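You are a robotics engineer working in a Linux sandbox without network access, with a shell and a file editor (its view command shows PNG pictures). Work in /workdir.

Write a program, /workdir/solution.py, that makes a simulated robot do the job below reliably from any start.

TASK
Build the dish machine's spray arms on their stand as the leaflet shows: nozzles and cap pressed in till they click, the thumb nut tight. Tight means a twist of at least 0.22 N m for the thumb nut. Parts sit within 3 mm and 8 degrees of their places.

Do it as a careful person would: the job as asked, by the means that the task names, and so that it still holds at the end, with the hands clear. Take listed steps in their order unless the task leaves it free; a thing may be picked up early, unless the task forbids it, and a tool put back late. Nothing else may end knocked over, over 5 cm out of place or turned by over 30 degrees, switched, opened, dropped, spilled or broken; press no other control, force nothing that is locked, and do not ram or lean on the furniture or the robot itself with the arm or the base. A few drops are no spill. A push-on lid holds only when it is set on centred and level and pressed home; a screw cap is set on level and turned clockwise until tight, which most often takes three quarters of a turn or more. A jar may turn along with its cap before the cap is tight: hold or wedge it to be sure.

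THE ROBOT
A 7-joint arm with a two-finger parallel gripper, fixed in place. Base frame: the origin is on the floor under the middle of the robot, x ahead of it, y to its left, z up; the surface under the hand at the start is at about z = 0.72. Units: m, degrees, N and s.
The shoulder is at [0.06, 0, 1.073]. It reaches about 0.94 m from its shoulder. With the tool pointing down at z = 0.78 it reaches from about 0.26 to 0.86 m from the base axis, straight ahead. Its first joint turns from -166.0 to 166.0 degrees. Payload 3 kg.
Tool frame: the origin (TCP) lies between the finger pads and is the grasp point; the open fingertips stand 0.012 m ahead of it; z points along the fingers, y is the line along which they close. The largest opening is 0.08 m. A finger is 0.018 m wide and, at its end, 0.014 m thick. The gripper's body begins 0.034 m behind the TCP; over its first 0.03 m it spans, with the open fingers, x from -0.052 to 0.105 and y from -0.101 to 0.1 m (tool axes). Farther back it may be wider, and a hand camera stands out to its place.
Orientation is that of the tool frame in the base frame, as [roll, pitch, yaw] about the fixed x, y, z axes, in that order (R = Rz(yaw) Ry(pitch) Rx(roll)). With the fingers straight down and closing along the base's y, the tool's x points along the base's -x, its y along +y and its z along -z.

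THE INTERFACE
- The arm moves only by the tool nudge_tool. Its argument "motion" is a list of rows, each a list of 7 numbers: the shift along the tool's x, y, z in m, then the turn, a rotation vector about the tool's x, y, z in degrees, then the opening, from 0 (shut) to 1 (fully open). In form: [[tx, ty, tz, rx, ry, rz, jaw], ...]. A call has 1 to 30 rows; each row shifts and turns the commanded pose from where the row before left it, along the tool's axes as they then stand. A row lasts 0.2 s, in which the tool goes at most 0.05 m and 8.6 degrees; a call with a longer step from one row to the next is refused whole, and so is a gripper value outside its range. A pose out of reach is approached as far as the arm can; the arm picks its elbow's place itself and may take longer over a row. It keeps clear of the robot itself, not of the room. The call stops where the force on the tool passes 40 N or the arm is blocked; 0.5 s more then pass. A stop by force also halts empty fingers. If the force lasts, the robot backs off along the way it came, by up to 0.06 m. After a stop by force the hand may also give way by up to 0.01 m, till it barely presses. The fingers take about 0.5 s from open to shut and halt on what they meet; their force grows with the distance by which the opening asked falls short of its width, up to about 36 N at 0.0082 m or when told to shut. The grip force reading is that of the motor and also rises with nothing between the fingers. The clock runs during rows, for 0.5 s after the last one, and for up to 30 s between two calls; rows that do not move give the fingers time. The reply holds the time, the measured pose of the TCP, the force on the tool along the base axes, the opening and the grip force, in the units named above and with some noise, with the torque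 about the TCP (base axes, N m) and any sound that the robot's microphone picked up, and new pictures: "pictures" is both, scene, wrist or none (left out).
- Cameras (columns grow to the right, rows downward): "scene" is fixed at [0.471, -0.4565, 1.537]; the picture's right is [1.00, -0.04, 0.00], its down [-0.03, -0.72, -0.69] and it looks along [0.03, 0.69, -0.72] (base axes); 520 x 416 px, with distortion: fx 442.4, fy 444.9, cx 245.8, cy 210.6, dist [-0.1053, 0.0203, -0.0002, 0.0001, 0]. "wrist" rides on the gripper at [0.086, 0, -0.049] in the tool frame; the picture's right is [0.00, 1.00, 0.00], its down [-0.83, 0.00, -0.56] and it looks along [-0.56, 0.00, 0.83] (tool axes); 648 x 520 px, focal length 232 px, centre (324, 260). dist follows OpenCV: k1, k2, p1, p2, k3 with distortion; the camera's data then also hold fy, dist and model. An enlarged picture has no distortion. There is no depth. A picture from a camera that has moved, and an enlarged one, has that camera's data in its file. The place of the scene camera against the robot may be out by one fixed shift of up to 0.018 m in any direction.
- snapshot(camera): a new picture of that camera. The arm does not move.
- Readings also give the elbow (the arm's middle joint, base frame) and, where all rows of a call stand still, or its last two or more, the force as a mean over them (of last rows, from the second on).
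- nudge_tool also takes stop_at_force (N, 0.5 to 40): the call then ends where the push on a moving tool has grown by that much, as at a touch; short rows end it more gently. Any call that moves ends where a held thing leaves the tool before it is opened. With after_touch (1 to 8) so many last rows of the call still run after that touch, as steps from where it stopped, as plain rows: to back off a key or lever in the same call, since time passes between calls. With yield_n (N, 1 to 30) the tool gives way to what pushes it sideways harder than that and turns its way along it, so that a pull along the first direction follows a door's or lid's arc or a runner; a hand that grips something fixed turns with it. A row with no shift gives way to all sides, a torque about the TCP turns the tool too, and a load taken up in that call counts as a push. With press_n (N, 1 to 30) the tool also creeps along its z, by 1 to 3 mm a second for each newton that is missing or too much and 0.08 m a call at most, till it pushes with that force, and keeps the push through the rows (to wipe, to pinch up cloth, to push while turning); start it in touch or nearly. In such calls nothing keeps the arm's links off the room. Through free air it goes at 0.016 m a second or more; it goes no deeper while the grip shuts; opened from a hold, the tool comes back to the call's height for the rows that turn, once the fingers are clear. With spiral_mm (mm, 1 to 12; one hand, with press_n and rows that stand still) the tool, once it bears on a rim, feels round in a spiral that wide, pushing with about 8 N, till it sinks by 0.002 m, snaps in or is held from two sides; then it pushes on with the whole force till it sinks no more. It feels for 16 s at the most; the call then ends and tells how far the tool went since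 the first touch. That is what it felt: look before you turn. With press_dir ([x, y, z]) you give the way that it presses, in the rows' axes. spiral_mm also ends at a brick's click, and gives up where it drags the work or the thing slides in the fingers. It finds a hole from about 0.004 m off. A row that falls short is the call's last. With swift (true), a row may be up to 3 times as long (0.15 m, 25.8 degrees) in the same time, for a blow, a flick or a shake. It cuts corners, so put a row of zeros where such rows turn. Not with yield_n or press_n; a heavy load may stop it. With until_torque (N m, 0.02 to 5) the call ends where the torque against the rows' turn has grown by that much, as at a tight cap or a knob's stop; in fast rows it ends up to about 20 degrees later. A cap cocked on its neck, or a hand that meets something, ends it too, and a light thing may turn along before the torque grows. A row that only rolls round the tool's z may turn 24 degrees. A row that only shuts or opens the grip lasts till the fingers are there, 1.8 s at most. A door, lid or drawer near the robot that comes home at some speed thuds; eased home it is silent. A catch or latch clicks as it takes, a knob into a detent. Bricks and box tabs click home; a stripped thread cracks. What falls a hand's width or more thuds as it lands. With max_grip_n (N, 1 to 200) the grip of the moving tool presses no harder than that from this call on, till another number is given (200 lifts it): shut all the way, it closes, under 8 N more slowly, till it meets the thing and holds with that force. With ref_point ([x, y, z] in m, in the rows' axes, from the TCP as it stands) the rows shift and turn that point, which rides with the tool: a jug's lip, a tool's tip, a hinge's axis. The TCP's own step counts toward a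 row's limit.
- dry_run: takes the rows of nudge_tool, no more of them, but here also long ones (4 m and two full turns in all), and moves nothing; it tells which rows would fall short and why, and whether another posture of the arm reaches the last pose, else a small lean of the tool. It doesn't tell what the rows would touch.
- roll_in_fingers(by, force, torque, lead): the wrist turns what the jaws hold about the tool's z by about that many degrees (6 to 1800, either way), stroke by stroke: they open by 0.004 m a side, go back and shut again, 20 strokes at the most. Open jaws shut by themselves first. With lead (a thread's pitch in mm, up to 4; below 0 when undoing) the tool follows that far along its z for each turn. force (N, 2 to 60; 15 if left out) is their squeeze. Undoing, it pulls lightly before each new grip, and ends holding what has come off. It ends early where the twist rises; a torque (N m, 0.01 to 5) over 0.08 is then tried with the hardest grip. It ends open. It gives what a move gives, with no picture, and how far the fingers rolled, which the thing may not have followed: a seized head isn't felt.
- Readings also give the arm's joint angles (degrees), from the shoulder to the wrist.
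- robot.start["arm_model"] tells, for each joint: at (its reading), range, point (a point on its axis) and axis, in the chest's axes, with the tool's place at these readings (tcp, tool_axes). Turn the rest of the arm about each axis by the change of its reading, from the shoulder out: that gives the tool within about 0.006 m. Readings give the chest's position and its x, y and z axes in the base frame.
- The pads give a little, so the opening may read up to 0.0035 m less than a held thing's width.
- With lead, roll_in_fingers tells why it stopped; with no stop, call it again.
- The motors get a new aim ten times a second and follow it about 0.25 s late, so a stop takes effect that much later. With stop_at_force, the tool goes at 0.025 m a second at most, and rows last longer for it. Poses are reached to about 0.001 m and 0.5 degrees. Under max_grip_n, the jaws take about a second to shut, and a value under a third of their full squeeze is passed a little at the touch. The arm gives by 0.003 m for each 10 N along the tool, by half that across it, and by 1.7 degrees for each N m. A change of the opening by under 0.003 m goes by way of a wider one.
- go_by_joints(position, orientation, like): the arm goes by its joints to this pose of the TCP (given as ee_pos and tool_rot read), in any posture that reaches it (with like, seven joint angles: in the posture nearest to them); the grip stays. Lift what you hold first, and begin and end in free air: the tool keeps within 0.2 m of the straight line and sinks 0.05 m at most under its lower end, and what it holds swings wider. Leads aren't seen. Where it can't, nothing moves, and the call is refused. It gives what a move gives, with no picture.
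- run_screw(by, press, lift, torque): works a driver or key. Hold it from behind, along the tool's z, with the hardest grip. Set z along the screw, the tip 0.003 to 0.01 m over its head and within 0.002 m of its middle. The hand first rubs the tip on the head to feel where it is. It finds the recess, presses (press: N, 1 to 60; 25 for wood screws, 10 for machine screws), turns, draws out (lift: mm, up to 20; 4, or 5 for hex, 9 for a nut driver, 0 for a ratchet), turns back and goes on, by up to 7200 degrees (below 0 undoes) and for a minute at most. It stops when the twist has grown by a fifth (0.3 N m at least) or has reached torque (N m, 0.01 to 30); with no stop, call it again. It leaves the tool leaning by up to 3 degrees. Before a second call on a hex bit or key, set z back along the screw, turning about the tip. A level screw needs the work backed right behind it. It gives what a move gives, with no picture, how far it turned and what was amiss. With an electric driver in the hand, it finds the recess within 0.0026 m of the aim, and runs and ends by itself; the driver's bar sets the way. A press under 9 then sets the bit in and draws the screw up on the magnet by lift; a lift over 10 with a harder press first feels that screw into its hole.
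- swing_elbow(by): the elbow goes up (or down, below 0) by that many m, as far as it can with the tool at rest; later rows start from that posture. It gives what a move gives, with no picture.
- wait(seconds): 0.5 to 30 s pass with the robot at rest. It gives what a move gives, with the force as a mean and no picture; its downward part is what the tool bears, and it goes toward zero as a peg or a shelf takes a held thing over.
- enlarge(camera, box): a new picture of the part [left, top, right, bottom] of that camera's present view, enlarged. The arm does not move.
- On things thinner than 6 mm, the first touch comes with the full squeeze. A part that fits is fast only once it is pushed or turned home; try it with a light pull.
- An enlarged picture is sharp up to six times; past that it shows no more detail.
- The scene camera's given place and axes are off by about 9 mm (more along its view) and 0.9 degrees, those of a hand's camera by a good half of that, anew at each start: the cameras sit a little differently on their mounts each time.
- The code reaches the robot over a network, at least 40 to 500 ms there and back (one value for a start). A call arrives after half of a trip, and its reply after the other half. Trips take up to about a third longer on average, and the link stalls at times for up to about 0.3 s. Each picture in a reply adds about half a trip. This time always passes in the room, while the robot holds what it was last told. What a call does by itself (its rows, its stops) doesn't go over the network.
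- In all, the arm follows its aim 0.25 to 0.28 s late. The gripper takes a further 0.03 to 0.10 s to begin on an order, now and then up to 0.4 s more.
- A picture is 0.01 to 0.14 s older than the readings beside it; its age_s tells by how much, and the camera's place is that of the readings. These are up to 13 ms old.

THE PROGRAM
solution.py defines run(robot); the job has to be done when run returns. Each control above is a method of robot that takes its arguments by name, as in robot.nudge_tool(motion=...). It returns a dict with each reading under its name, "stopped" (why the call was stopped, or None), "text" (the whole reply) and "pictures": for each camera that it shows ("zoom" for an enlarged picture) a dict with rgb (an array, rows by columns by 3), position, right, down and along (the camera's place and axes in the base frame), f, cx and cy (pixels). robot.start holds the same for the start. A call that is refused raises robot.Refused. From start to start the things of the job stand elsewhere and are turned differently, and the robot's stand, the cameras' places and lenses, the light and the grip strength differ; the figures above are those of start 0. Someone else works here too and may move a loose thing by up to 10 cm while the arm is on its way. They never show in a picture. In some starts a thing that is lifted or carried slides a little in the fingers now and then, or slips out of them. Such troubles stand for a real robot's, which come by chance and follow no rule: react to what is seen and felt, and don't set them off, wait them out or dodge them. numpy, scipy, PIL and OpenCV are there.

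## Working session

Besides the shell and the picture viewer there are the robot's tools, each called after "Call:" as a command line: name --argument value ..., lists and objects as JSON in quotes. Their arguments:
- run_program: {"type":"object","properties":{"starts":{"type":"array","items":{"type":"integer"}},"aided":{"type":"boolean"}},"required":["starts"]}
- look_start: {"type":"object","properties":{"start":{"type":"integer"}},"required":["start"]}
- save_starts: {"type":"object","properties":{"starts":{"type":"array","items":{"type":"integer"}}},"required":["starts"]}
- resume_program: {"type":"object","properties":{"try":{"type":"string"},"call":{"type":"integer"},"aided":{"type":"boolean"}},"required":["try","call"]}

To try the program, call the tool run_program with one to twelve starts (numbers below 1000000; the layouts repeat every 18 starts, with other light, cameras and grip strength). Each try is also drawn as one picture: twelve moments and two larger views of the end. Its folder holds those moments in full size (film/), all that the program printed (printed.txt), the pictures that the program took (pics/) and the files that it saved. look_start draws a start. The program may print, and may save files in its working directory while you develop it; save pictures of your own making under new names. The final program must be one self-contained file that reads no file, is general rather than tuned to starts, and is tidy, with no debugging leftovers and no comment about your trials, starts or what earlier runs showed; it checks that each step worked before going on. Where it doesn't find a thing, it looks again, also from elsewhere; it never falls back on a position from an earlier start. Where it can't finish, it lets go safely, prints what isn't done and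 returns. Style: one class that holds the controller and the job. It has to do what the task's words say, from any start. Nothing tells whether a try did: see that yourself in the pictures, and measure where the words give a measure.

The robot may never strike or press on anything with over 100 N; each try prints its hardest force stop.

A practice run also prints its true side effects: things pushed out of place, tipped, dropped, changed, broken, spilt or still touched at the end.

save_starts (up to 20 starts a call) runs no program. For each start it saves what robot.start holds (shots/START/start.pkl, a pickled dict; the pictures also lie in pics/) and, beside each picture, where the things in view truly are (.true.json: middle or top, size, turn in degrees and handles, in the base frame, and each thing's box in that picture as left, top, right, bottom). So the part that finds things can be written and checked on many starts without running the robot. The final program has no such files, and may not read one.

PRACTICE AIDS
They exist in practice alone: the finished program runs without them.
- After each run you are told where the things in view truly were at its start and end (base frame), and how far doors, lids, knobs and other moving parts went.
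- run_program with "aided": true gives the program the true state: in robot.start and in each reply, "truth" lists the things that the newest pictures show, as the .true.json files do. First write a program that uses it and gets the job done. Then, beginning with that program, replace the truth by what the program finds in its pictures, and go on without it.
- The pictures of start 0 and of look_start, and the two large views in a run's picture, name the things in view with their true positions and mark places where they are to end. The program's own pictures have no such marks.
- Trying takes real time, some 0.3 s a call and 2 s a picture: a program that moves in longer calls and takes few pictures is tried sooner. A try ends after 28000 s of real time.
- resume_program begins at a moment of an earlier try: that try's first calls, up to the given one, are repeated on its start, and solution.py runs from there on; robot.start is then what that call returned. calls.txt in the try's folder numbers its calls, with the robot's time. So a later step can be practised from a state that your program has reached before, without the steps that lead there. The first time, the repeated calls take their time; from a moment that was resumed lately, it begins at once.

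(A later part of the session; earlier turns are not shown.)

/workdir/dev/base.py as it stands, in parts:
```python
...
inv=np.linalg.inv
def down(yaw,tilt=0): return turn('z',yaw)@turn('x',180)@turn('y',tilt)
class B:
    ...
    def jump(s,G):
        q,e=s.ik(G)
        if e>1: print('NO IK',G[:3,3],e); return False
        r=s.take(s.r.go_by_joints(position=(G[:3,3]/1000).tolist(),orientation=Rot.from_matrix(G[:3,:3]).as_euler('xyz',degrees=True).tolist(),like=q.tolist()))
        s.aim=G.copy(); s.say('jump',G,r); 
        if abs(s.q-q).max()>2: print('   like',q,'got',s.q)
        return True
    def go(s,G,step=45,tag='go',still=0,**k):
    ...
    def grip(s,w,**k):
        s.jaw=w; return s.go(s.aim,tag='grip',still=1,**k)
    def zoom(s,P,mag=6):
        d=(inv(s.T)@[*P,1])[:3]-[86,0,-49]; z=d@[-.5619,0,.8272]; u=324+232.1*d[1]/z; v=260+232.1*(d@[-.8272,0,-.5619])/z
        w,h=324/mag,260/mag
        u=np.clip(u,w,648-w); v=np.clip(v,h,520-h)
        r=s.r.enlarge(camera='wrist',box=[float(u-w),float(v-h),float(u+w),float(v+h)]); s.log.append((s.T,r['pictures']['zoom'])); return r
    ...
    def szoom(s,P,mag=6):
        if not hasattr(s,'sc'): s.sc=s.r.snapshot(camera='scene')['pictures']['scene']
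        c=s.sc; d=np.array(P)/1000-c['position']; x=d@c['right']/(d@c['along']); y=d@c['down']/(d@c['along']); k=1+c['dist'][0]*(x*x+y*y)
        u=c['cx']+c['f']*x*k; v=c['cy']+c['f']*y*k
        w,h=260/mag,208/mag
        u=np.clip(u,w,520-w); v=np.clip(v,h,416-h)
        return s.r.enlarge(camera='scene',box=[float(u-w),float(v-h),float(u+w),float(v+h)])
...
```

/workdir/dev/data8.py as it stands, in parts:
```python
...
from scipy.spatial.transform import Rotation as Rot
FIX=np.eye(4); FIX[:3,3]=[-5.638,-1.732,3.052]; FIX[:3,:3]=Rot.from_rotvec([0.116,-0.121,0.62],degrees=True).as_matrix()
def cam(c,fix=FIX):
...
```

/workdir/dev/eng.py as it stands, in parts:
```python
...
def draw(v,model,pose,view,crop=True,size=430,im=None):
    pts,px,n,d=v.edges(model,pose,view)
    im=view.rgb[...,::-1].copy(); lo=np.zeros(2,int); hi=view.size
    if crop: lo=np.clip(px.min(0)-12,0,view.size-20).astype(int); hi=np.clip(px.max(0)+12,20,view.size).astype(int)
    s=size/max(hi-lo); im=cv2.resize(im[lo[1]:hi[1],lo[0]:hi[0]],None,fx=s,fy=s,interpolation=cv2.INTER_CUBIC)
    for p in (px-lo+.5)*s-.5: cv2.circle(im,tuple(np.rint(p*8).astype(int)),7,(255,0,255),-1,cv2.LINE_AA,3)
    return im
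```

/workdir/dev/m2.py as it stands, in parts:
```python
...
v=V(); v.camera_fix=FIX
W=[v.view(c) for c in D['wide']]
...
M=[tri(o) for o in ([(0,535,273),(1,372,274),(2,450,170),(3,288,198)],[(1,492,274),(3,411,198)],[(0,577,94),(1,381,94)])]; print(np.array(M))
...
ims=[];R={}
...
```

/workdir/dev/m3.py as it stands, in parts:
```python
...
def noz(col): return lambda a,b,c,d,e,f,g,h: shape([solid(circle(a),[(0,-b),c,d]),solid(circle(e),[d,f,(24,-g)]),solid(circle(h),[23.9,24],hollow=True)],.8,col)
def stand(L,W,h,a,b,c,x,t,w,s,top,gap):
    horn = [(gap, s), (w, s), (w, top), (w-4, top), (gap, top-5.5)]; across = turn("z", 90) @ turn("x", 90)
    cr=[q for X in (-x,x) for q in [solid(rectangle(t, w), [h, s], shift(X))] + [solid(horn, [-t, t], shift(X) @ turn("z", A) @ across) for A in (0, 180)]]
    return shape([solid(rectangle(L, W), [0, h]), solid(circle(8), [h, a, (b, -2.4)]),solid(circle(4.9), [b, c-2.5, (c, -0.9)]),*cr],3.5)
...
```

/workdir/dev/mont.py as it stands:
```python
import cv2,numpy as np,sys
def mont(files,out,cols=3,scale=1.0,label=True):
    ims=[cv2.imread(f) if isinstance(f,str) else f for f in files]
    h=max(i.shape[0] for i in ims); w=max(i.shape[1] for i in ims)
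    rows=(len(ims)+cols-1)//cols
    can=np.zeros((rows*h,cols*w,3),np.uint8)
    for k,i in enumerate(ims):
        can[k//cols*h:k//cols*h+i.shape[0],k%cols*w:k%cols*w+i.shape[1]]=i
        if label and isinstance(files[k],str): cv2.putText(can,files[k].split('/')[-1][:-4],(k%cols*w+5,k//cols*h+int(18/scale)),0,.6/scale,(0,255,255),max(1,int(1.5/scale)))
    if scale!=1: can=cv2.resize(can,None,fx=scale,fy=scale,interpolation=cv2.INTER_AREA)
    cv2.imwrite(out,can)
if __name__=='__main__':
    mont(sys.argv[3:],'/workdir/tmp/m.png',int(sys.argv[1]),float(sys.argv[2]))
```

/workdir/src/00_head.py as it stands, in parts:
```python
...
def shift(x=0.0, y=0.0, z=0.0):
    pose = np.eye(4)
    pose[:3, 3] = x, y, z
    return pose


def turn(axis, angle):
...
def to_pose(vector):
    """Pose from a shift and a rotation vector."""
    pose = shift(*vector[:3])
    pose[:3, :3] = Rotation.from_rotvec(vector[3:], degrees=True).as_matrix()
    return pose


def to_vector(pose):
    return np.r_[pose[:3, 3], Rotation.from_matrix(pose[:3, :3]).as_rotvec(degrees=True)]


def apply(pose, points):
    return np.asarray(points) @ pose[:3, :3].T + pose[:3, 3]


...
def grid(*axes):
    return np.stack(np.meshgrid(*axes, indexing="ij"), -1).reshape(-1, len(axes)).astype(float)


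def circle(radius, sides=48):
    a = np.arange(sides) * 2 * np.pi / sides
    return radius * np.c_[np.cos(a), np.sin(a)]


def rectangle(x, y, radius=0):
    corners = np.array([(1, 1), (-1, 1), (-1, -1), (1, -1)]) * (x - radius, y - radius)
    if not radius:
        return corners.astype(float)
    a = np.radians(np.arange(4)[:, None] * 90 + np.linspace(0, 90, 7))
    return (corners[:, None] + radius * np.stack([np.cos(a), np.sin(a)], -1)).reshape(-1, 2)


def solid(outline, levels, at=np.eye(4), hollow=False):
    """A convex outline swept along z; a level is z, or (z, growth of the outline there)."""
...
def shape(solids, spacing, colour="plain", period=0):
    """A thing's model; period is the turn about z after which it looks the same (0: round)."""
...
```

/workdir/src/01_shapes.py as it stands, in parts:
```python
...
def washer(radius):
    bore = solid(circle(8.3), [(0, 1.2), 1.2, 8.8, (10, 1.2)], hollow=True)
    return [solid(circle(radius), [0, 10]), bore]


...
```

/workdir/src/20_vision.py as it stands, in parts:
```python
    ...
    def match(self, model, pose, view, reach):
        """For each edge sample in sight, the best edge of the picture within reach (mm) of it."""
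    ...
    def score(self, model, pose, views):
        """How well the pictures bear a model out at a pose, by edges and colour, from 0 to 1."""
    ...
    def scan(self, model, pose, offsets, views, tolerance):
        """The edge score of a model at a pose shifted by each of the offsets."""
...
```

View /workdir/tmp/m.png

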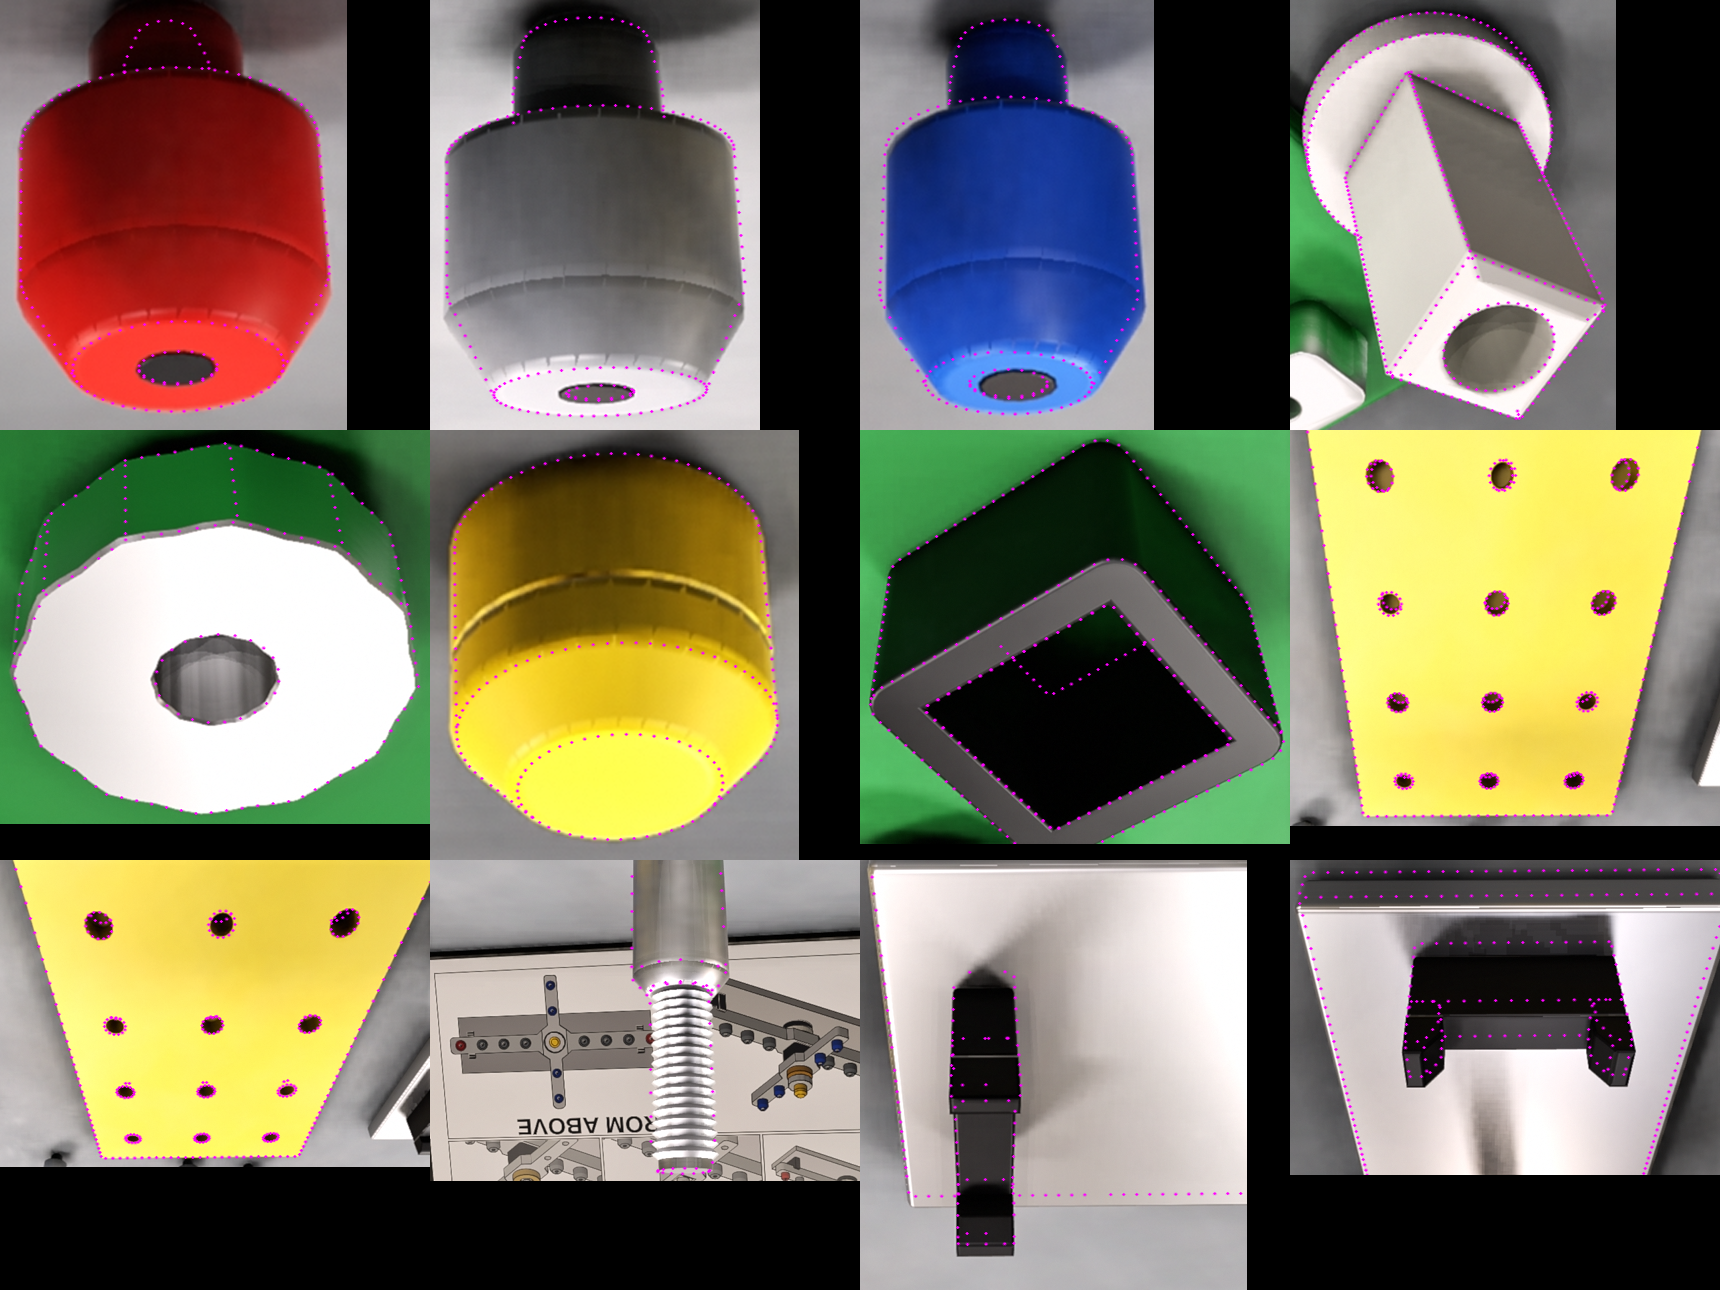

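```bash
cd /workdir/dev; cat > m4.py <<'E'
exec(open('m3.py').read().split("F={")[0])
m=stand(170,50,10,100,103,131,150,6,25,30,41,17)
T0=shift(458.3,5.2,722.8)@turn('z',-90); ims=[]
for k,w in enumerate(R['stand'][1]+W[:3]+R['wash arm'][1][:1]):
    off=grid(*[np.arange(-6,6.1,.75)]*3); s=v.scan(m,T0,off,[w],.6); T=shift(*off[s.argmax()])@T0
    s,T=v.fit(m,T,[w],(1,1,.7,.5,.35),prior=(T,np.eye(3),(5,5,5,.01,.01,.3)))
    print(k,'%.2f'%s,T[:3,3],to_vector(inv(T0)@T)[3:],w.pose[:3,3]); ims.append(draw(v,m,T,w,False,400))
mont(ims[:8],'../tmp/m.png',4)
for name in ('thrust ring','collar','rinse arm','wash arm'):
  T0,vs=R[name]
  for w in vs:
    off=grid(*[np.arange(-3,3.1,.5)]*3); s=v.scan(SHAPES[name],T0,off,[w],.5); T=shift(*off[s.argmax()])@T0
    s,T=v.fit(SHAPES[name],T,[w],(1,1,.7,.5,.35),prior=(T,np.eye(3),(5,5,5,.3,.3,.3))); print(name,'%.2f'%s,T[:3,3],w.pose[:3,3])
E
python3 m4.py | tail -24
```

```text
0 0.46 [458.85   4.85 727.81] [-0.    0.   -0.05] [ 431.27   -0.23 1036.  ]
1 0.43 [456.62   4.55 727.62] [-0.    0.   -0.28] [305.18  -1.03 958.51]
2 0.40 [460.43   5.43 717.84] [-0.  0.  0.] [334.39  -0.24 865.82]
3 0.68 [458.2    5.53 723.93] [ 0. -0.  0.] [413.04  74.45 931.52]
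4 0.70 [460.49   4.95 724.94] [-0.    0.    0.05] [ 339.97 -145.53  856.89]
5 0.67 [459.35   5.61 726.15] [-0.    0.   -0.32] [ 464.34 -258.6   857.7 ]
6 0.74 [459.04   5.15 724.03] [-0.    0.    0.01] [ 446.36 -149.8   906.3 ]
7 0.61 [458.88   5.36 724.9 ] [-0.    0.   -0.26] [ 457.78 -155.34 1136.91]
8 0.64 [457.81   4.74 728.15] [-0.   -0.   -0.26] [ 457.47  144.37 1136.6 ]
9 0.61 [457.28   5.02 726.54] [-0.    0.   -0.37] [ 480.27   -6.04 1187.1 ]
10 0.47 [459.6    4.25 728.12] [ 0.    0.   -0.38] [292.07  19.98 981.99]
thrust ring 0.81 [250.09 297.61 723.24] [193.29 220.1  836.78]
thrust ring 0.83 [250.26 297.89 724.12] [262.93 289.53 861.1 ]
collar 0.82 [591.34 339.03 729.88] [505.92 365.32 847.59]
collar 0.82 [591.42 338.97 731.11] [599.14 324.57 878.21]
rinse arm 0.72 [445.19 424.75 730.16] [451.43 415.59 932.3 ]
rinse arm 0.74 [445.36 423.91 731.4 ] [451.63 321.48 855.2 ]
rinse arm 0.81 [445.28 424.71 731.27] [444.   415.48 902.52]
rinse arm 0.86 [446.55 424.64 730.14] [371.33 417.16 903.01]
wash arm 0.68 [301.22  26.05 721.99] [292.07  19.98 981.99]
wash arm 0.79 [301.14  25.59 724.76] [294.77  20.66 893.02]
wash arm 0.67 [300.66  26.57 723.43] [251.97 102.28 968.89]
wash arm 0.74 [300.91  23.4  719.67] [ 297.13  162.67 1012.55]
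wash arm 0.66 [300.91  22.59 716.2 ] [ 247.08  244.48 1098.98]
```

View /workdir/tmp/m.png

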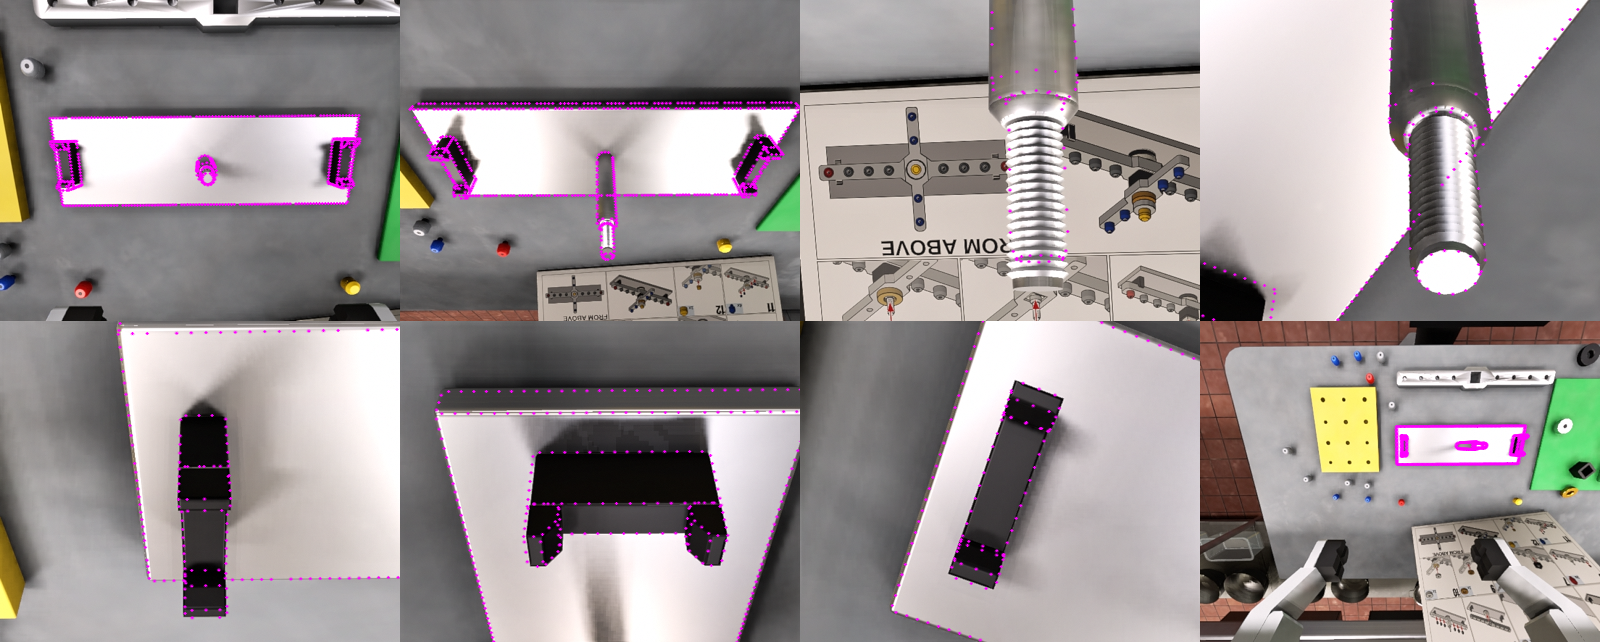

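```bash
cd /workdir/dev; cat > m5.py <<'E'
exec(open('m3.py').read().split("F={")[0])
def arm(hh,n): return lambda L,w,sq,b,bx,by,*h: shape([solid(rectangle(L,w,8),[0,hh]),solid([(bx+8,w),(bx,by),(-bx,by),(-bx-8,w),(-bx-8,-w),(-bx,-by),(bx,-by),(bx+8,-w)],[0,hh]),solid(rectangle(sq,sq),[0,hh],hollow=True)]+[solid(circle(b),[0,hh],shift(x*s),True) for x in h for s in (1,-1)],3.5)
F={'corner nozzle':(noz('red'),[5,1.3,2.3,8.5,9.62,18,3.2,2.5]),'wash nozzle':(noz('plain'),[5,1.3,2.3,8.5,9.62,18,3.2,2.5]),'rinse nozzle':(noz('blue'),[4,1.2,2.3,8.5,8.1,18,3,2.5]),
'hub':(lambda a,b,c,d,e,f: shape([solid(circle(a),[0,b]),solid(rectangle(c,c),[b,d,(69,-e)]),solid(circle(f),[0,69],hollow=True)],1.5),[23,10,12,67,2,8.3]),
'thumb nut':(lambda a,b,c: shape([solid(circle(a,12),[b,16],turn('z',15)),solid(circle(c),[0,16],hollow=True)],1.5),[18,5,5.4]),
'cap':(lambda a,b,c,d: shape([solid(circle(a),[0,b,(d,-c)])],.8,'yellow'),[9.5,13,3.5,17]),
'spacer':(lambda a,b,c: shape([solid(rectangle(a,a,b),[0,24]),solid(rectangle(c,c),[0,24],hollow=True)],1.5),[18,3.6,12.7]),
'thrust ring':(lambda a:shape(washer(a),2.2),[22]),'collar':(lambda a:shape(washer(a),2.2,'yellow'),[19]),
'rack':(lambda a,b,c,d,p: shape([solid(rectangle(a,b),[c,13])]+[solid(circle(d),[0,13],shift(x*p/53,y*p/53),True) for x,y,_ in RACK_HOLES],6,'yellow'),[107,81.5,0,5.7,53]),
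'wash arm':(arm(20,4),[190,15.2,12.4,5,22,22,52,92,132,172]),'rinse arm':(arm(16,2),[120,11,12.4,4.5,22,22,55,100]),
'mat':(lambda a,b: shape([solid(rectangle(a,b),[0,8])],6,'green'),[143,110]),
'leaflet':(lambda a,b,c: shape([solid(rectangle(a,1),[0,b],shift(0,0,8)@turn('x',-c))],8),[210,297,30]),
'stand':(stand,[172,50.5,10,101,104,132,152,6,25,30,41,17])}
init={n:T for n,_,T in I}; P={}
for name,(f,x) in F.items():
    T=shift(0,0,3)@init[name]
    if name in('hub','thumb nut','spacer','collar'): T=R[name][0]
    if name=='leaflet': T=shift(0,0,-8)@init[name]
    if name=='mat': T=init[name]
    P[name]=[T,np.array(x,float)]
fix=FIX.copy(); fs=0.
allv=[w for n in F for w in R[n][1]]
for w in allv: w.f0=w.f
def setcam(c):
    for w in allv: w.pose=w.given@fix@to_pose(c[:6]); w.f=w.f0*(1+(fs+c[6])/100)
for reach in (3,2,2,1.5,1,1,.7,.7,.5,.5,.4):
    N=7+sum(6+len(x) for T,x in P.values()); H=np.eye(N)*2.; g=np.zeros(N); o=7
    for name,(T,x) in P.items():
        f=F[name][0]; m=f(*x); ms=[f(*(x+1e-4*e)) for e in np.eye(len(x))]
        for w in R[name][1]:
            setcam(np.zeros(7)); M=v.match(m,T,w,reach)
            if M is None: continue
            loc=apply(inv(T),M.points); idx=norm(loc[:,None]-m.points,axis=2).argmin(1); J=np.zeros((len(idx),N))
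            J[:,o:o+6]=np.c_[M.slope,np.radians(np.cross(M.points-T[:3,3],M.slope))]
            for i,mm in enumerate(ms):
                if len(mm.points)==len(m.points): J[:,o+6+i]=np.clip(((mm.points[idx]-m.points[idx])@T[:3,:3].T*M.slope).sum(1)/1e-4,-5,5)
            sl=M.slope@w.pose[:3,:3]; pc=apply(inv(w.pose),M.points)
            J[:,:6]=-np.c_[sl,np.radians(np.cross(pc,sl))]; J[:,6]=(sl[:,:2]*pc[:,:2]).sum(1)/100
            wt=M.worth/(1+(M.gap/(.4*M.span))**2)/(.1+2/M.scale**2); H+=J.T*wt@J; g+=J.T*wt@M.gap
        o+=6+len(x)
    d=np.linalg.solve(H,g)*1.3; fix=fix@to_pose(d[:6]); fs+=d[6]; o=7
    for name,(T,x) in P.items():
        P[name]=[shift(*T[:3,3])@to_pose(d[o:o+6])@shift(*-T[:3,3])@T,x+d[o+6:o+6+len(x)]]; o+=6+len(x)
print('cam',to_vector(fix),fs); setcam(np.zeros(7))
for name,(T,x) in P.items(): print(name,x,T[:3,3],np.array([v.score(F[name][0](*x),T,[w]) for w in R[name][1]]))
E
python3 m5.py | tail -16
```

```text
cam [-5.98 -2.58  7.22  0.16  0.04  0.37] 0.05048231805424612
corner nozzle [ 4.78  0.99  1.2   9.03  9.39 19.33  3.22  2.37] [ 621.29 -152.32  720.56] [0.79 0.8 ]
wash nozzle [ 4.87  1.18  1.43  8.95  9.46 19.46  2.98  2.37] [ 469.62 -460.17  720.55] [0.75 0.75]
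rinse nozzle [ 3.86  1.14  1.32  8.98  7.93 19.35  3.29  2.38] [ 610.72 -250.57  720.4 ] [0.81 0.79]
hub [23.05  9.52 11.99 65.97  1.64  8.27] [282.05 399.13 725.77] [0.76 0.6  0.68]
thumb nut [17.81  5.41  5.24] [412.62 265.99 728.24] [0.73 0.84]
cap [ 9.54 12.54  3.45 16.66] [622.7  197.49 720.73] [0.78 0.82]
spacer [17.71  3.33 12.55] [527.29 347.52 728.59] [0.84 0.88]
thrust ring [21.84] [250.31 297.86 720.5 ] [0.83 0.85]
collar [18.74] [591.49 338.91 727.44] [0.83 0.82]
rack [105.2   80.07  -1.59   5.68  52.07] [ 423.59 -294.76  722.91] [0.62 0.62 0.63 0.67 0.59 0.68 0.63 0.64]
wash arm [188.66  15.18  12.33   5.07  22.1   22.11  52.11  91.35 130.39 169.42] [301.4   25.78 719.95] [0.71 0.85 0.76 0.75 0.74]
rinse arm [119.41  10.88  12.38   4.44  21.91  21.89  55.   100.29] [445.31 424.53 728.18] [0.76 0.77 0.81 0.86]
mat [144.04 109.39] [443.36 341.21 720.96] [0.66 0.54 0.7  0.68]
leaflet [210.69 300.64  30.1 ] [682.91  88.76 717.39] [0.86 0.78 0.8  0.75]
stand [169.77  49.04  12.93  99.79 103.47 129.83 149.9    5.87  23.67  33.22  43.72  16.12] [458.6    4.82 721.66] [0.69 0.54 0.65 0.76 0.79 0.77 0.78]
```

```bash
cd /workdir/dev; sed -i 's/FIX\[:3,3\]=\[-5.638,-1.732,3.052\]/FIX[:3,3]=[-6.0,-2.65,7.8]/; s/\[0.116,-0.121,0.62\]/[0.16,0.04,0.37]/' data8.py
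python3 - <<'E'
s=open('m5.py').read()
s=s.replace("T=shift(0,0,3)@init[name]","T=init[name]").replace("[107,81.5,0,5.7,53]","[105,79,-2,5.7,52]").replace("[190,15.2,12.4,5,22,22,52,92,132,172]","[188,15,12.4,5,22,22,52,91,130,169]").replace("[120,11,","[118,11,").replace("[172,50.5,10,101,104,132,152,6,25,30,41,17]","[170,50,12,100,103,131,150,6,24,32,43,16]")
s=s.replace("[5,1.3,2.3,8.5,9.62,18,3.2,2.5]","[4.9,1.5,2,9,9.5,19,3.2,2.4]").replace("[4,1.2,2.3,8.5,8.1,18,3,2.5]","[3.9,1.5,2,9,8,19,3,2.4]").replace("(3,2,2,1.5,1,1,.7,.7,.5,.5,.4)","(2,1.5,1.5,1,1,1,1,.7,.7,.7,.5,.5,.5,.4,.4)")
s=s.replace("    if name=='mat'","    if name=='rack': T=shift(0,0,2)@T\n    if name=='mat'")
s+='''
ims=[draw(v,F[n][0](*P[n][1]),P[n][0],R[n][1][k],size=380) for n,k in (('stand',2),('stand',3),('stand',5),('wash nozzle',0))]
mont(ims,'../tmp/m.png',4)
'''
open('m5.py','w').write(s)
E
python3 m5.py | tail -16
```

```text
cam [-5.97 -2.6   7.25  0.16  0.04  0.39] 0.05818032186408942
corner nozzle [ 4.8  -0.17  1.4   9.04  9.39 19.33  3.22  2.37] [ 621.31 -152.32  720.53] [0.78 0.8 ]
wash nozzle [ 4.87  1.19  1.43  8.95  9.45 19.46  2.98  2.37] [ 469.63 -460.17  720.51] [0.75 0.75]
rinse nozzle [ 3.87  1.09  0.68  8.99  7.93 19.34  3.29  2.38] [ 610.75 -250.56  720.39] [0.8 0.8]
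hub [23.04  9.53 11.99 65.97  1.65  8.27] [282.05 399.12 725.76] [0.76 0.6  0.68]
thumb nut [17.8   5.45  5.23] [412.68 265.88 728.2 ] [0.73 0.83]
cap [ 9.55 13.01  3.43 17.23] [622.93 197.52 720.06] [0.76 0.82]
spacer [17.71  3.35 12.55] [527.27 347.51 728.56] [0.84 0.87]
thrust ring [21.83] [250.3  297.85 720.48] [0.83 0.84]
collar [18.75] [591.49 338.91 727.39] [0.83 0.82]
rack [105.17  80.05  -1.58   5.68  52.05] [ 423.59 -294.75  722.92] [0.62 0.62 0.63 0.67 0.6  0.68 0.63 0.65]
wash arm [188.65  15.18  12.32   5.06  22.08  22.1   52.08  91.36 130.41 169.4 ] [301.4   25.78 720.  ] [0.71 0.85 0.76 0.75 0.73]
rinse arm [119.42  10.88  12.37   4.44  21.91  21.88  55.   100.31] [445.31 424.53 728.14] [0.76 0.77 0.81 0.86]
mat [144.25 110.07] [443.45 341.93 720.24] [0.68 0.54 0.73 0.65]
leaflet [210.72 300.75  30.12] [683.01  88.72 717.18] [0.85 0.78 0.8  0.75]
stand [169.75  49.09  14.78 101.72 104.82 131.76 149.91   5.88  23.66  35.14  45.69  16.2 ] [458.64   4.83 719.72] [0.69 0.59 0.68 0.75 0.79 0.76 0.79]
```

View /workdir/tmp/m.png

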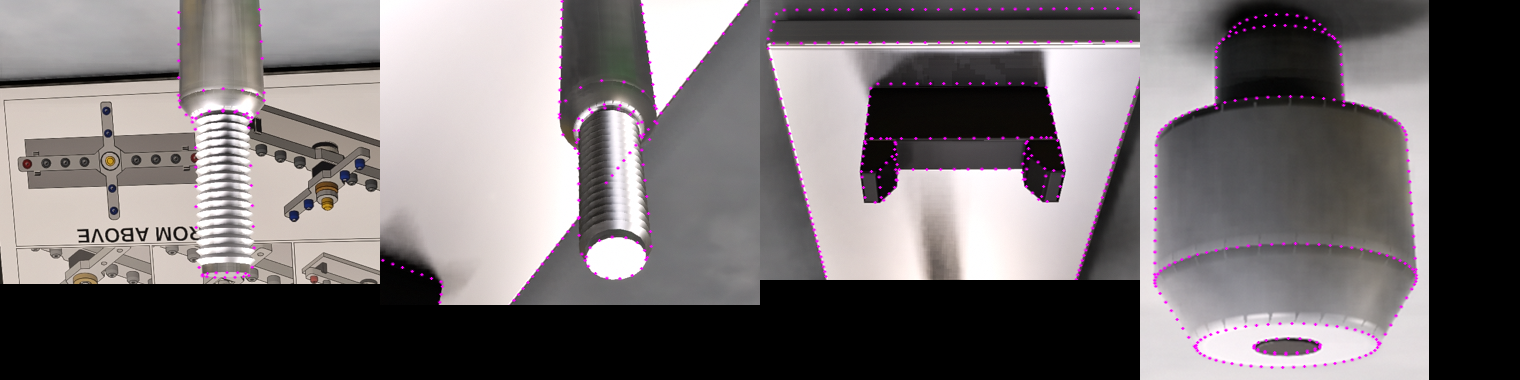

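```bash
cd /workdir/dev; echo "import pickle; pickle.dump({n:P[n][0] for n in P},open('/workdir/dev/P8.pkl','wb')); print(to_vector(P['stand'][0]),to_vector(P['wash arm'][0]))" >> m5.py; python3 m5.py | tail -1; cd ..
cat >> dev/base.py <<'E'
P8=pickle.load(open('/workdir/dev/P8.pkl','rb'))
def flat(T,z): return shift(T[0,3],T[1,3],z)@turn('z',np.degrees(np.arctan2(T[1,0],T[0,0])))
S=flat(P8['stand'],720)
def up(G,z):
    G=G.copy(); G[2,3]=z; return G
def pick(b,G,w,h=900,out=0):
    b.jump(up(b.T,max(h,b.T[2,3]))); b.jump(shift(out)@up(G,h)); b.jaw=w; b.go(G@shift(0,0,-25)); b.go(G,stop_at_force=8,tag='down'); b.grip(0); b.go(shift(0,0,30)@G,step=15,tag='lift',still=3); b.go(shift(out)@up(G,h))
def bestyaw(T,n,yaw=180):
    return max((T@turn('z',360/n*k) for k in range(n)),key=lambda X:X[:2,0]@[np.cos(np.radians(yaw)),np.sin(np.radians(yaw))])
E
cat dev/base.py > solution.py; cat >> solution.py <<'E'
def run(robot):
    b=B(robot)
    G=shift(400,-480,740)@down(140); b.jump(up(G,900)); b.go(G); b.go(up(G,725),stop_at_force=3,step=1,tag='TOUCH'); b.go(up(G,800))
    print('--ring'); pick(b,shift(*P8['thrust ring'][:2,3],733.5)@down(230),56)
    G=S@down(-90); b.jump(up(G,900)); b.go(up(G,870),still=2); b.go(up(G,825),stop_at_force=5); b.go(up(G,805),stop_at_force=3,step=1,tag='PALM'); b.go(shift(0,0,2)@b.aim); b.szoom((458,5,790)); b.grip(54); b.szoom((458,5,790)); b.go(up(G,900))
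    print('--hub'); pick(b,bestyaw(P8['hub'],4,230)@shift(0,0,66)@down(0),36,940)
    b.jump(up(G,940)); b.go(up(G,922),still=2); b.go(up(G,821),stop_at_force=6); b.grip(32); b.go(up(G,900)); b.zoom((458,5,800),4)
    print('--arm'); A=flat(P8['wash arm'],720); K=shift(-41,0,17)@down(0,15); pick(b,A@K,42,890,90)
    b.zoom((b.T@inv(K))[:3,3],2); b.szoom(b.T[:3,3],2.5)
    G=S@K; b.jump(up(G,890)); b.go(up(G,872),still=3); b.go(up(G,835),stop_at_force=6); b.zoom((458,5,835),2); b.go(up(G,768),stop_at_force=6,tag='SEAT'); b.szoom((458,5,790),3); b.grip(40); b.go(shift(0,0,30)@b.aim); b.go(up(G,900))
    print('--nozzle'); pick(b,shift(469.6,-460.2,742)@down(140),29)
    G=S@shift(91,0,54+13)@down(0); b.jump(up(G,900)); b.go(shift(0,0,15)@G,still=2); b.zoom(b.T[:3,3]-[0,0,15],3.5)
    for z in (9,7,5,4,3,2,1,0,-1,-2,-3,-4,-5,-6,-7): b.go(shift(0,0,z)@G,still=2,tag='press %d'%z)
    b.go(G); b.go(shift(0,0,2)@G,still=2,tag='pull'); b.go(G); b.grip(28); b.go(up(G,830)); b.zoom((G)[:3,3],4); b.szoom((458,5,790),3)
    pickle.dump(b.log,open('log.pkl','wb')); print(' '*3000)
E
```

```text
[458.64   4.83 719.72   0.    -0.04 -90.11] [301.4   25.78 720.     0.15  -0.21 -89.88]
```

Call:
run_program --starts '[8]' --aided true

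```text
start 8: the program ran to its end; ended at 133 s after 84 calls; force stops 0; side effects: none; picture: runs/008_start8/film.png
truly, at the start (base frame, m): spindle stand middle [0.458, 0.005, 0.785], turned -90.0 degrees; thrust ring middle [0.25, 0.298, 0.725], turned -173.0 degrees; square hub middle [0.275, 0.399, 0.758], turned -71.0 degrees; long wash arm middle [0.301, 0.026, 0.73], turned -90.0 degrees; square spacer middle [0.527, 0.347, 0.74], turned 46.0 degrees; short rinse arm middle [0.445, 0.424, 0.736], turned -1.0 degrees; bronze collar middle [0.593, 0.339, 0.732], turned -64.0 degrees; thumb nut middle [0.412, 0.266, 0.736], turned -88.0 degrees; spindle cap middle [0.622, 0.197, 0.729], turned -27.0 degrees; wash nozzle middle [0.558, -0.304, 0.732], turned 87.0 degrees; wash nozzle middle [0.547, -0.419, 0.732], turned 143.0 degrees; wash nozzle middle [0.359, -0.175, 0.732], turned 116.0 degrees; wash nozzle middle [0.469, -0.46, 0.732], turned -147.0 degrees; wash nozzle middle [0.256, -0.199, 0.732], turned -136.0 degrees; wash nozzle middle [0.567, -0.249, 0.732], turned -52.0 degrees; corner nozzle middle [0.299, -0.227, 0.732], turned 104.0 degrees
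truly, at the end (base frame, m): spindle stand middle [0.458, 0.005, 0.785], turned -90.0 degrees; thrust ring middle [0.458, 0.005, 0.74], turned 136.0 degrees; square hub middle [0.458, 0.004, 0.779], turned -90.0 degrees; long wash arm middle [0.458, 0.005, 0.765], turned -90.0 degrees; square spacer middle [0.527, 0.347, 0.74], turned 46.0 degrees; short rinse arm middle [0.445, 0.424, 0.736], turned -1.0 degrees; bronze collar middle [0.593, 0.339, 0.732], turned -64.0 degrees; thumb nut middle [0.412, 0.266, 0.736], turned -88.0 degrees; spindle cap middle [0.622, 0.197, 0.729], turned -27.0 degrees; wash nozzle middle [0.558, -0.304, 0.732], turned 87.0 degrees; wash nozzle middle [0.547, -0.419, 0.732], turned 143.0 degrees; wash nozzle middle [0.359, -0.175, 0.732], turned 116.0 degrees; wash nozzle middle [0.458, -0.086, 0.778], turned -16.0 degrees; wash nozzle middle [0.256, -0.199, 0.732], turned -136.0 degrees; wash nozzle middle [0.567, -0.249, 0.732], turned -52.0 degrees; corner nozzle middle [0.299, -0.227, 0.732], turned 104.0 degrees
```

```bash
cd /workdir; grep -v -E '^(jump|   like|     )' runs/008_start8/printed.txt | sed -E 's/  +/ /g; s/, /,/g' | awk '!/^go/ || /[a-z]{4}/'; python3 dev/mont.py 4 0.7 runs/008_start8/pics/*zoom.png
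```

```text
TOUCH 7.3 p [ 399.8 -479.9 732.1] err [-0.2 0.1 7.1] F [-0.3,0.3,0.7] M [0.02,0.0,-0.02] w 0.0799 0.1 stopped in row 10: the force on the tool changed by as much as was asked; the commanded pose now lies on the row's line,as far along as the tool got stopped in row 10: the force on the tool changed by as much as was asked; the commanded pose now lies on the row's line,as far along as the tool got
--ring
down 17.8 p [249.3 297.7 733.8] err [-1. -0.15 0.3 ] F [-0.5,-1.0,0.7] M [0.0,0.01,-0.02] w 0.056 0.0 
grip 19.2 p [249.2 297.5 733.8] err [-1.1 -0.35 0.3 ] F [-0.2,0.3,0.7] M [0.02,0.0,0.03] w 0.042 23.8 mean force: [-0.36,-0.07,-0.13]
lift 21.1 p [250.3 297.6 763.4] err [-0. -0.25 -0.1 ] F [-0.1,-0.1,0.3] M [0.01,0.0,0.0] w 0.042 24.1 mean force: [-0.25,-0.12,-0.1]
go 26.8 p [458. 5. 869.6] err [-0.64 0.17 -0.4 ] F [0.1,-0.9,-0.1] M [-0.04,-0.03,0.01] w 0.042 24.6 mean force: [0.73,0.03,-0.77]
PALM 32.3 p [458.3 4.6 817.1] err [-0.34 -0.23 12.1 ] F [0.6,0.4,-0.3] M [0.02,-0.02,0.0] w 0.042 24.1 stopped in row 10: the force on the tool changed by as much as was asked; the commanded pose now lies on the row's line,as far along as the tool got stopped in row 10: the force on the tool changed by as much as was asked; the commanded pose now lies on the row's line,as far along as the tool got
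grip 35.8 p [459.3 4.6 818.8] err [ 1. 0. -0.3] F [0.5,0.2,0.6] M [0.01,0.0,0.04] w 0.0541 0.2 mean force: [-0.76,-0.1,-0.02]
--hub
down 44.9 p [269.1 398.5 790.8] err [ 0.02 -0.53 0.33] F [0.7,-0.5,0.0] M [-0.03,-0.01,0.01] w 0.036 0.1 
grip 46.3 p [269. 398.4 790.8] err [-0.08 -0.63 0.33] F [-0.7,1.0,0.6] M [0.03,0.0,0.0] w 0.0236 23.9 mean force: [0.24,0.2,0.28]
lift 48.1 p [268.7 399.4 820.6] err [-0.38 0.37 0.13] F [-0.1,0.6,-0.1] M [0.04,0.0,0.0] w 0.0236 24.3 mean force: [0.15,-0.15,-0.5]
go 53.8 p [458.7 4.8 922.3] err [ 0.06 -0.03 0.3 ] F [-0.2,0.2,-0.4] M [0.06,0.01,0.01] w 0.0236 23.7 mean force: [0.31,-0.07,-0.68]
go 56.4 p [459. 5. 887.8] err [ 0.36 0.17 66.8 ] F [0.1,-0.2,0.3] M [0.01,0.02,0.04] w 0.0236 23.4 stopped in row 2: the force on the tool changed by as much as was asked; the commanded pose now lies on the row's line,as far along as the tool got stopped in row 2: the force on the tool changed by as much as was asked; the commanded pose now lies on the row's line,as far along as the tool got
grip 57.8 p [459. 5. 887.8] err [0. 0. 0.] F [0.2,0.5,0.2] M [0.02,0.02,0.0] w 0.0325 0.0 mean force: [-0.16,-0.38,-0.2]
--arm
down 66.3 p [301.5 66.9 738.2] err [0.19 0.12 1.2 ] F [0.3,-0.1,0.3] M [-0.01,-0.01,-0.03] w 0.0424 0.0 
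grip 67.8 p [301.9 67. 738.2] err [0.59 0.22 1.2 ] F [0.0,-0.9,0.8] M [0.09,-0.09,-0.04] w 0.0297 23.9 mean force: [-0.03,-0.15,1.14]
lift 69.6 p [301.6 66.7 768.6] err [ 0.29 -0.08 1.6 ] F [-0.9,-0.7,-3.0] M [0.17,0.03,0.01] w 0.0297 24.2 mean force: [-0.11,-0.29,-3.21]
go 75.4 p [458.8 45.9 871.9] err [ 0.08 0.07 -0.1 ] F [-0.3,0.5,-4.2] M [0.17,0.0,0.0] w 0.0297 24.2 mean force: [0.15,0.3,-4.13]
SEAT 82.1 p [458.3 45.7 773.1] err [-0.42 -0.13 5.1 ] F [0.0,0.7,-3.9] M [0.2,0.0,-0.03] w 0.0297 24.1 stopped in row 2: the force on the tool changed by as much as was asked; the commanded pose now lies on the row's line,as far along as the tool got stopped in row 2: the force on the tool changed by as much as was asked; the commanded pose now lies on the row's line,as far along as the tool got
grip 84.0 p [458.3 45.7 773.2] err [0. 0. 0.1] F [0.0,-0.7,0.1] M [-0.01,0.03,0.01] w 0.0399 0.1 mean force: [0.14,-0.03,-0.42]
--nozzle
down 93.5 p [ 468.9 -460.5 742.5] err [-0.7 -0.3 0.5] F [-0.2,-0.5,-0.3] M [-0.01,-0.03,0.02] w 0.0289 0.0 
grip 95.0 p [ 468.9 -460.5 742.7] err [-0.7 -0.3 0.7] F [0.0,-0.8,-0.6] M [0.0,0.02,-0.01] w 0.0176 24.8 mean force: [0.09,-0.13,0.12]
lift 96.8 p [ 469.1 -460.4 771.8] err [-0.5 -0.2 -0.2] F [-0.7,1.2,0.1] M [0.03,0.04,-0.03] w 0.0176 24.0 mean force: [-0.19,0.01,0.22]
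go 103.4 p [458.3 -86.9 802.2] err [-0.16 -0.73 0.2 ] F [-0.6,-0.4,0.9] M [-0.01,-0.01,-0.01] w 0.0176 24.7 mean force: [0.21,-0.51,-0.63]
press 9 105.3 p [458.7 -86.9 797.6] err [ 0.24 -0.73 1.6 ] F [-1.2,-1.1,3.7] M [-0.03,0.05,0.03] w 0.0176 23.8 mean force: [-1.87,-1.05,3.91]
press 7 106.7 p [458.7 -86.7 796.5] err [ 0.24 -0.53 2.5 ] F [-2.3,-0.2,5.2] M [0.02,0.03,-0.01] w 0.0176 23.4 mean force: [-2.14,0.41,5.46]
press 5 108.3 p [458.6 -86.6 795.6] err [ 0.14 -0.43 3.6 ] F [-1.4,-0.9,7.9] M [-0.01,0.02,0.04] w 0.0176 24.2 mean force: [-1.15,-0.38,7.78]
press 4 109.8 p [458.5 -86.6 794. ] err [ 0.04 -0.43 3. ] F [-0.3,-1.6,5.6] M [-0.04,0.05,-0.01] w 0.0176 24.1 mean force: [-0.72,0.05,7.6]
press 3 111.2 p [458.7 -86.6 792.2] err [ 0.24 -0.43 2.2 ] F [-2.7,1.3,7.4] M [0.0,0.02,0.01] w 0.0176 23.8 mean force: [-2.6,0.74,6.43] heard: snap
press 2 112.7 p [458.7 -86.6 791.7] err [ 0.24 -0.43 2.7 ] F [-3.0,1.2,6.6] M [-0.01,0.06,-0.02] w 0.0176 24.3 mean force: [-2.69,0.69,7.02]
press 1 114.1 p [458.8 -86.6 791.5] err [ 0.34 -0.43 3.5 ] F [-3.6,0.8,7.7] M [-0.02,0.03,0.01] w 0.0176 24.3 mean force: [-3.05,0.76,7.83]
press 0 115.6 p [458.8 -86.6 791.3] err [ 0.34 -0.43 4.3 ] F [-2.2,0.6,10.0] M [-0.05,0.06,0.03] w 0.0176 24.6 mean force: [-1.84,-0.06,10.19]
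press -1 117.0 p [458.8 -86.6 791.3] err [ 0.34 -0.43 5.3 ] F [-1.9,-0.1,12.3] M [-0.05,0.05,0.01] w 0.0176 24.5 mean force: [-2.5,0.47,12.6]
press -2 118.4 p [458.8 -86.5 791.2] err [ 0.34 -0.33 6.2 ] F [-1.6,0.1,15.1] M [-0.06,0.06,0.01] w 0.0176 23.9 mean force: [-3.51,0.59,15.2]
press -3 119.9 p [458.8 -86.4 791. ] err [ 0.34 -0.23 7. ] F [-3.5,1.8,18.2] M [-0.08,0.05,-0.01] w 0.0176 24.0 mean force: [-3.78,0.88,17.57]
press -4 121.4 p [458.7 -86. 790.9] err [0.24 0.17 7.9 ] F [-4.3,1.4,19.6] M [-0.02,0.08,0.0] w 0.0176 23.9 mean force: [-4.95,1.27,20.15]
press -5 122.8 p [458.9 -86. 790.1] err [0.44 0.17 8.1 ] F [-7.0,2.4,21.5] M [-0.01,0.11,-0.06] w 0.0177 24.3 mean force: [-7.52,1.88,21.78]
press -6 124.3 p [459. -86.3 788.8] err [ 0.54 -0.13 7.8 ] F [-7.4,1.1,21.1] M [0.03,0.15,-0.05] w 0.0176 24.0 mean force: [-7.71,1.58,21.56]
press -7 125.7 p [458.9 -86.3 788.4] err [ 0.44 -0.13 8.4 ] F [-5.3,0.2,22.4] M [0.01,0.08,0.0] w 0.0176 23.7 mean force: [-6.07,0.84,22.56]
pull 128.2 p [458. -85.9 788.8] err [-0.46 0.27 -0.2 ] F [-1.0,-0.6,-0.4] M [0.0,0.01,0.05] w 0.0176 23.6 mean force: [-0.62,0.35,0.12]
grip 131.1 p [458.1 -85.8 788.8] err [-0.36 0.37 1.8 ] F [-0.9,-0.9,-0.6] M [0.02,0.01,0.0] w 0.0273 0.2 mean force: [-0.19,-0.15,-0.01]
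```

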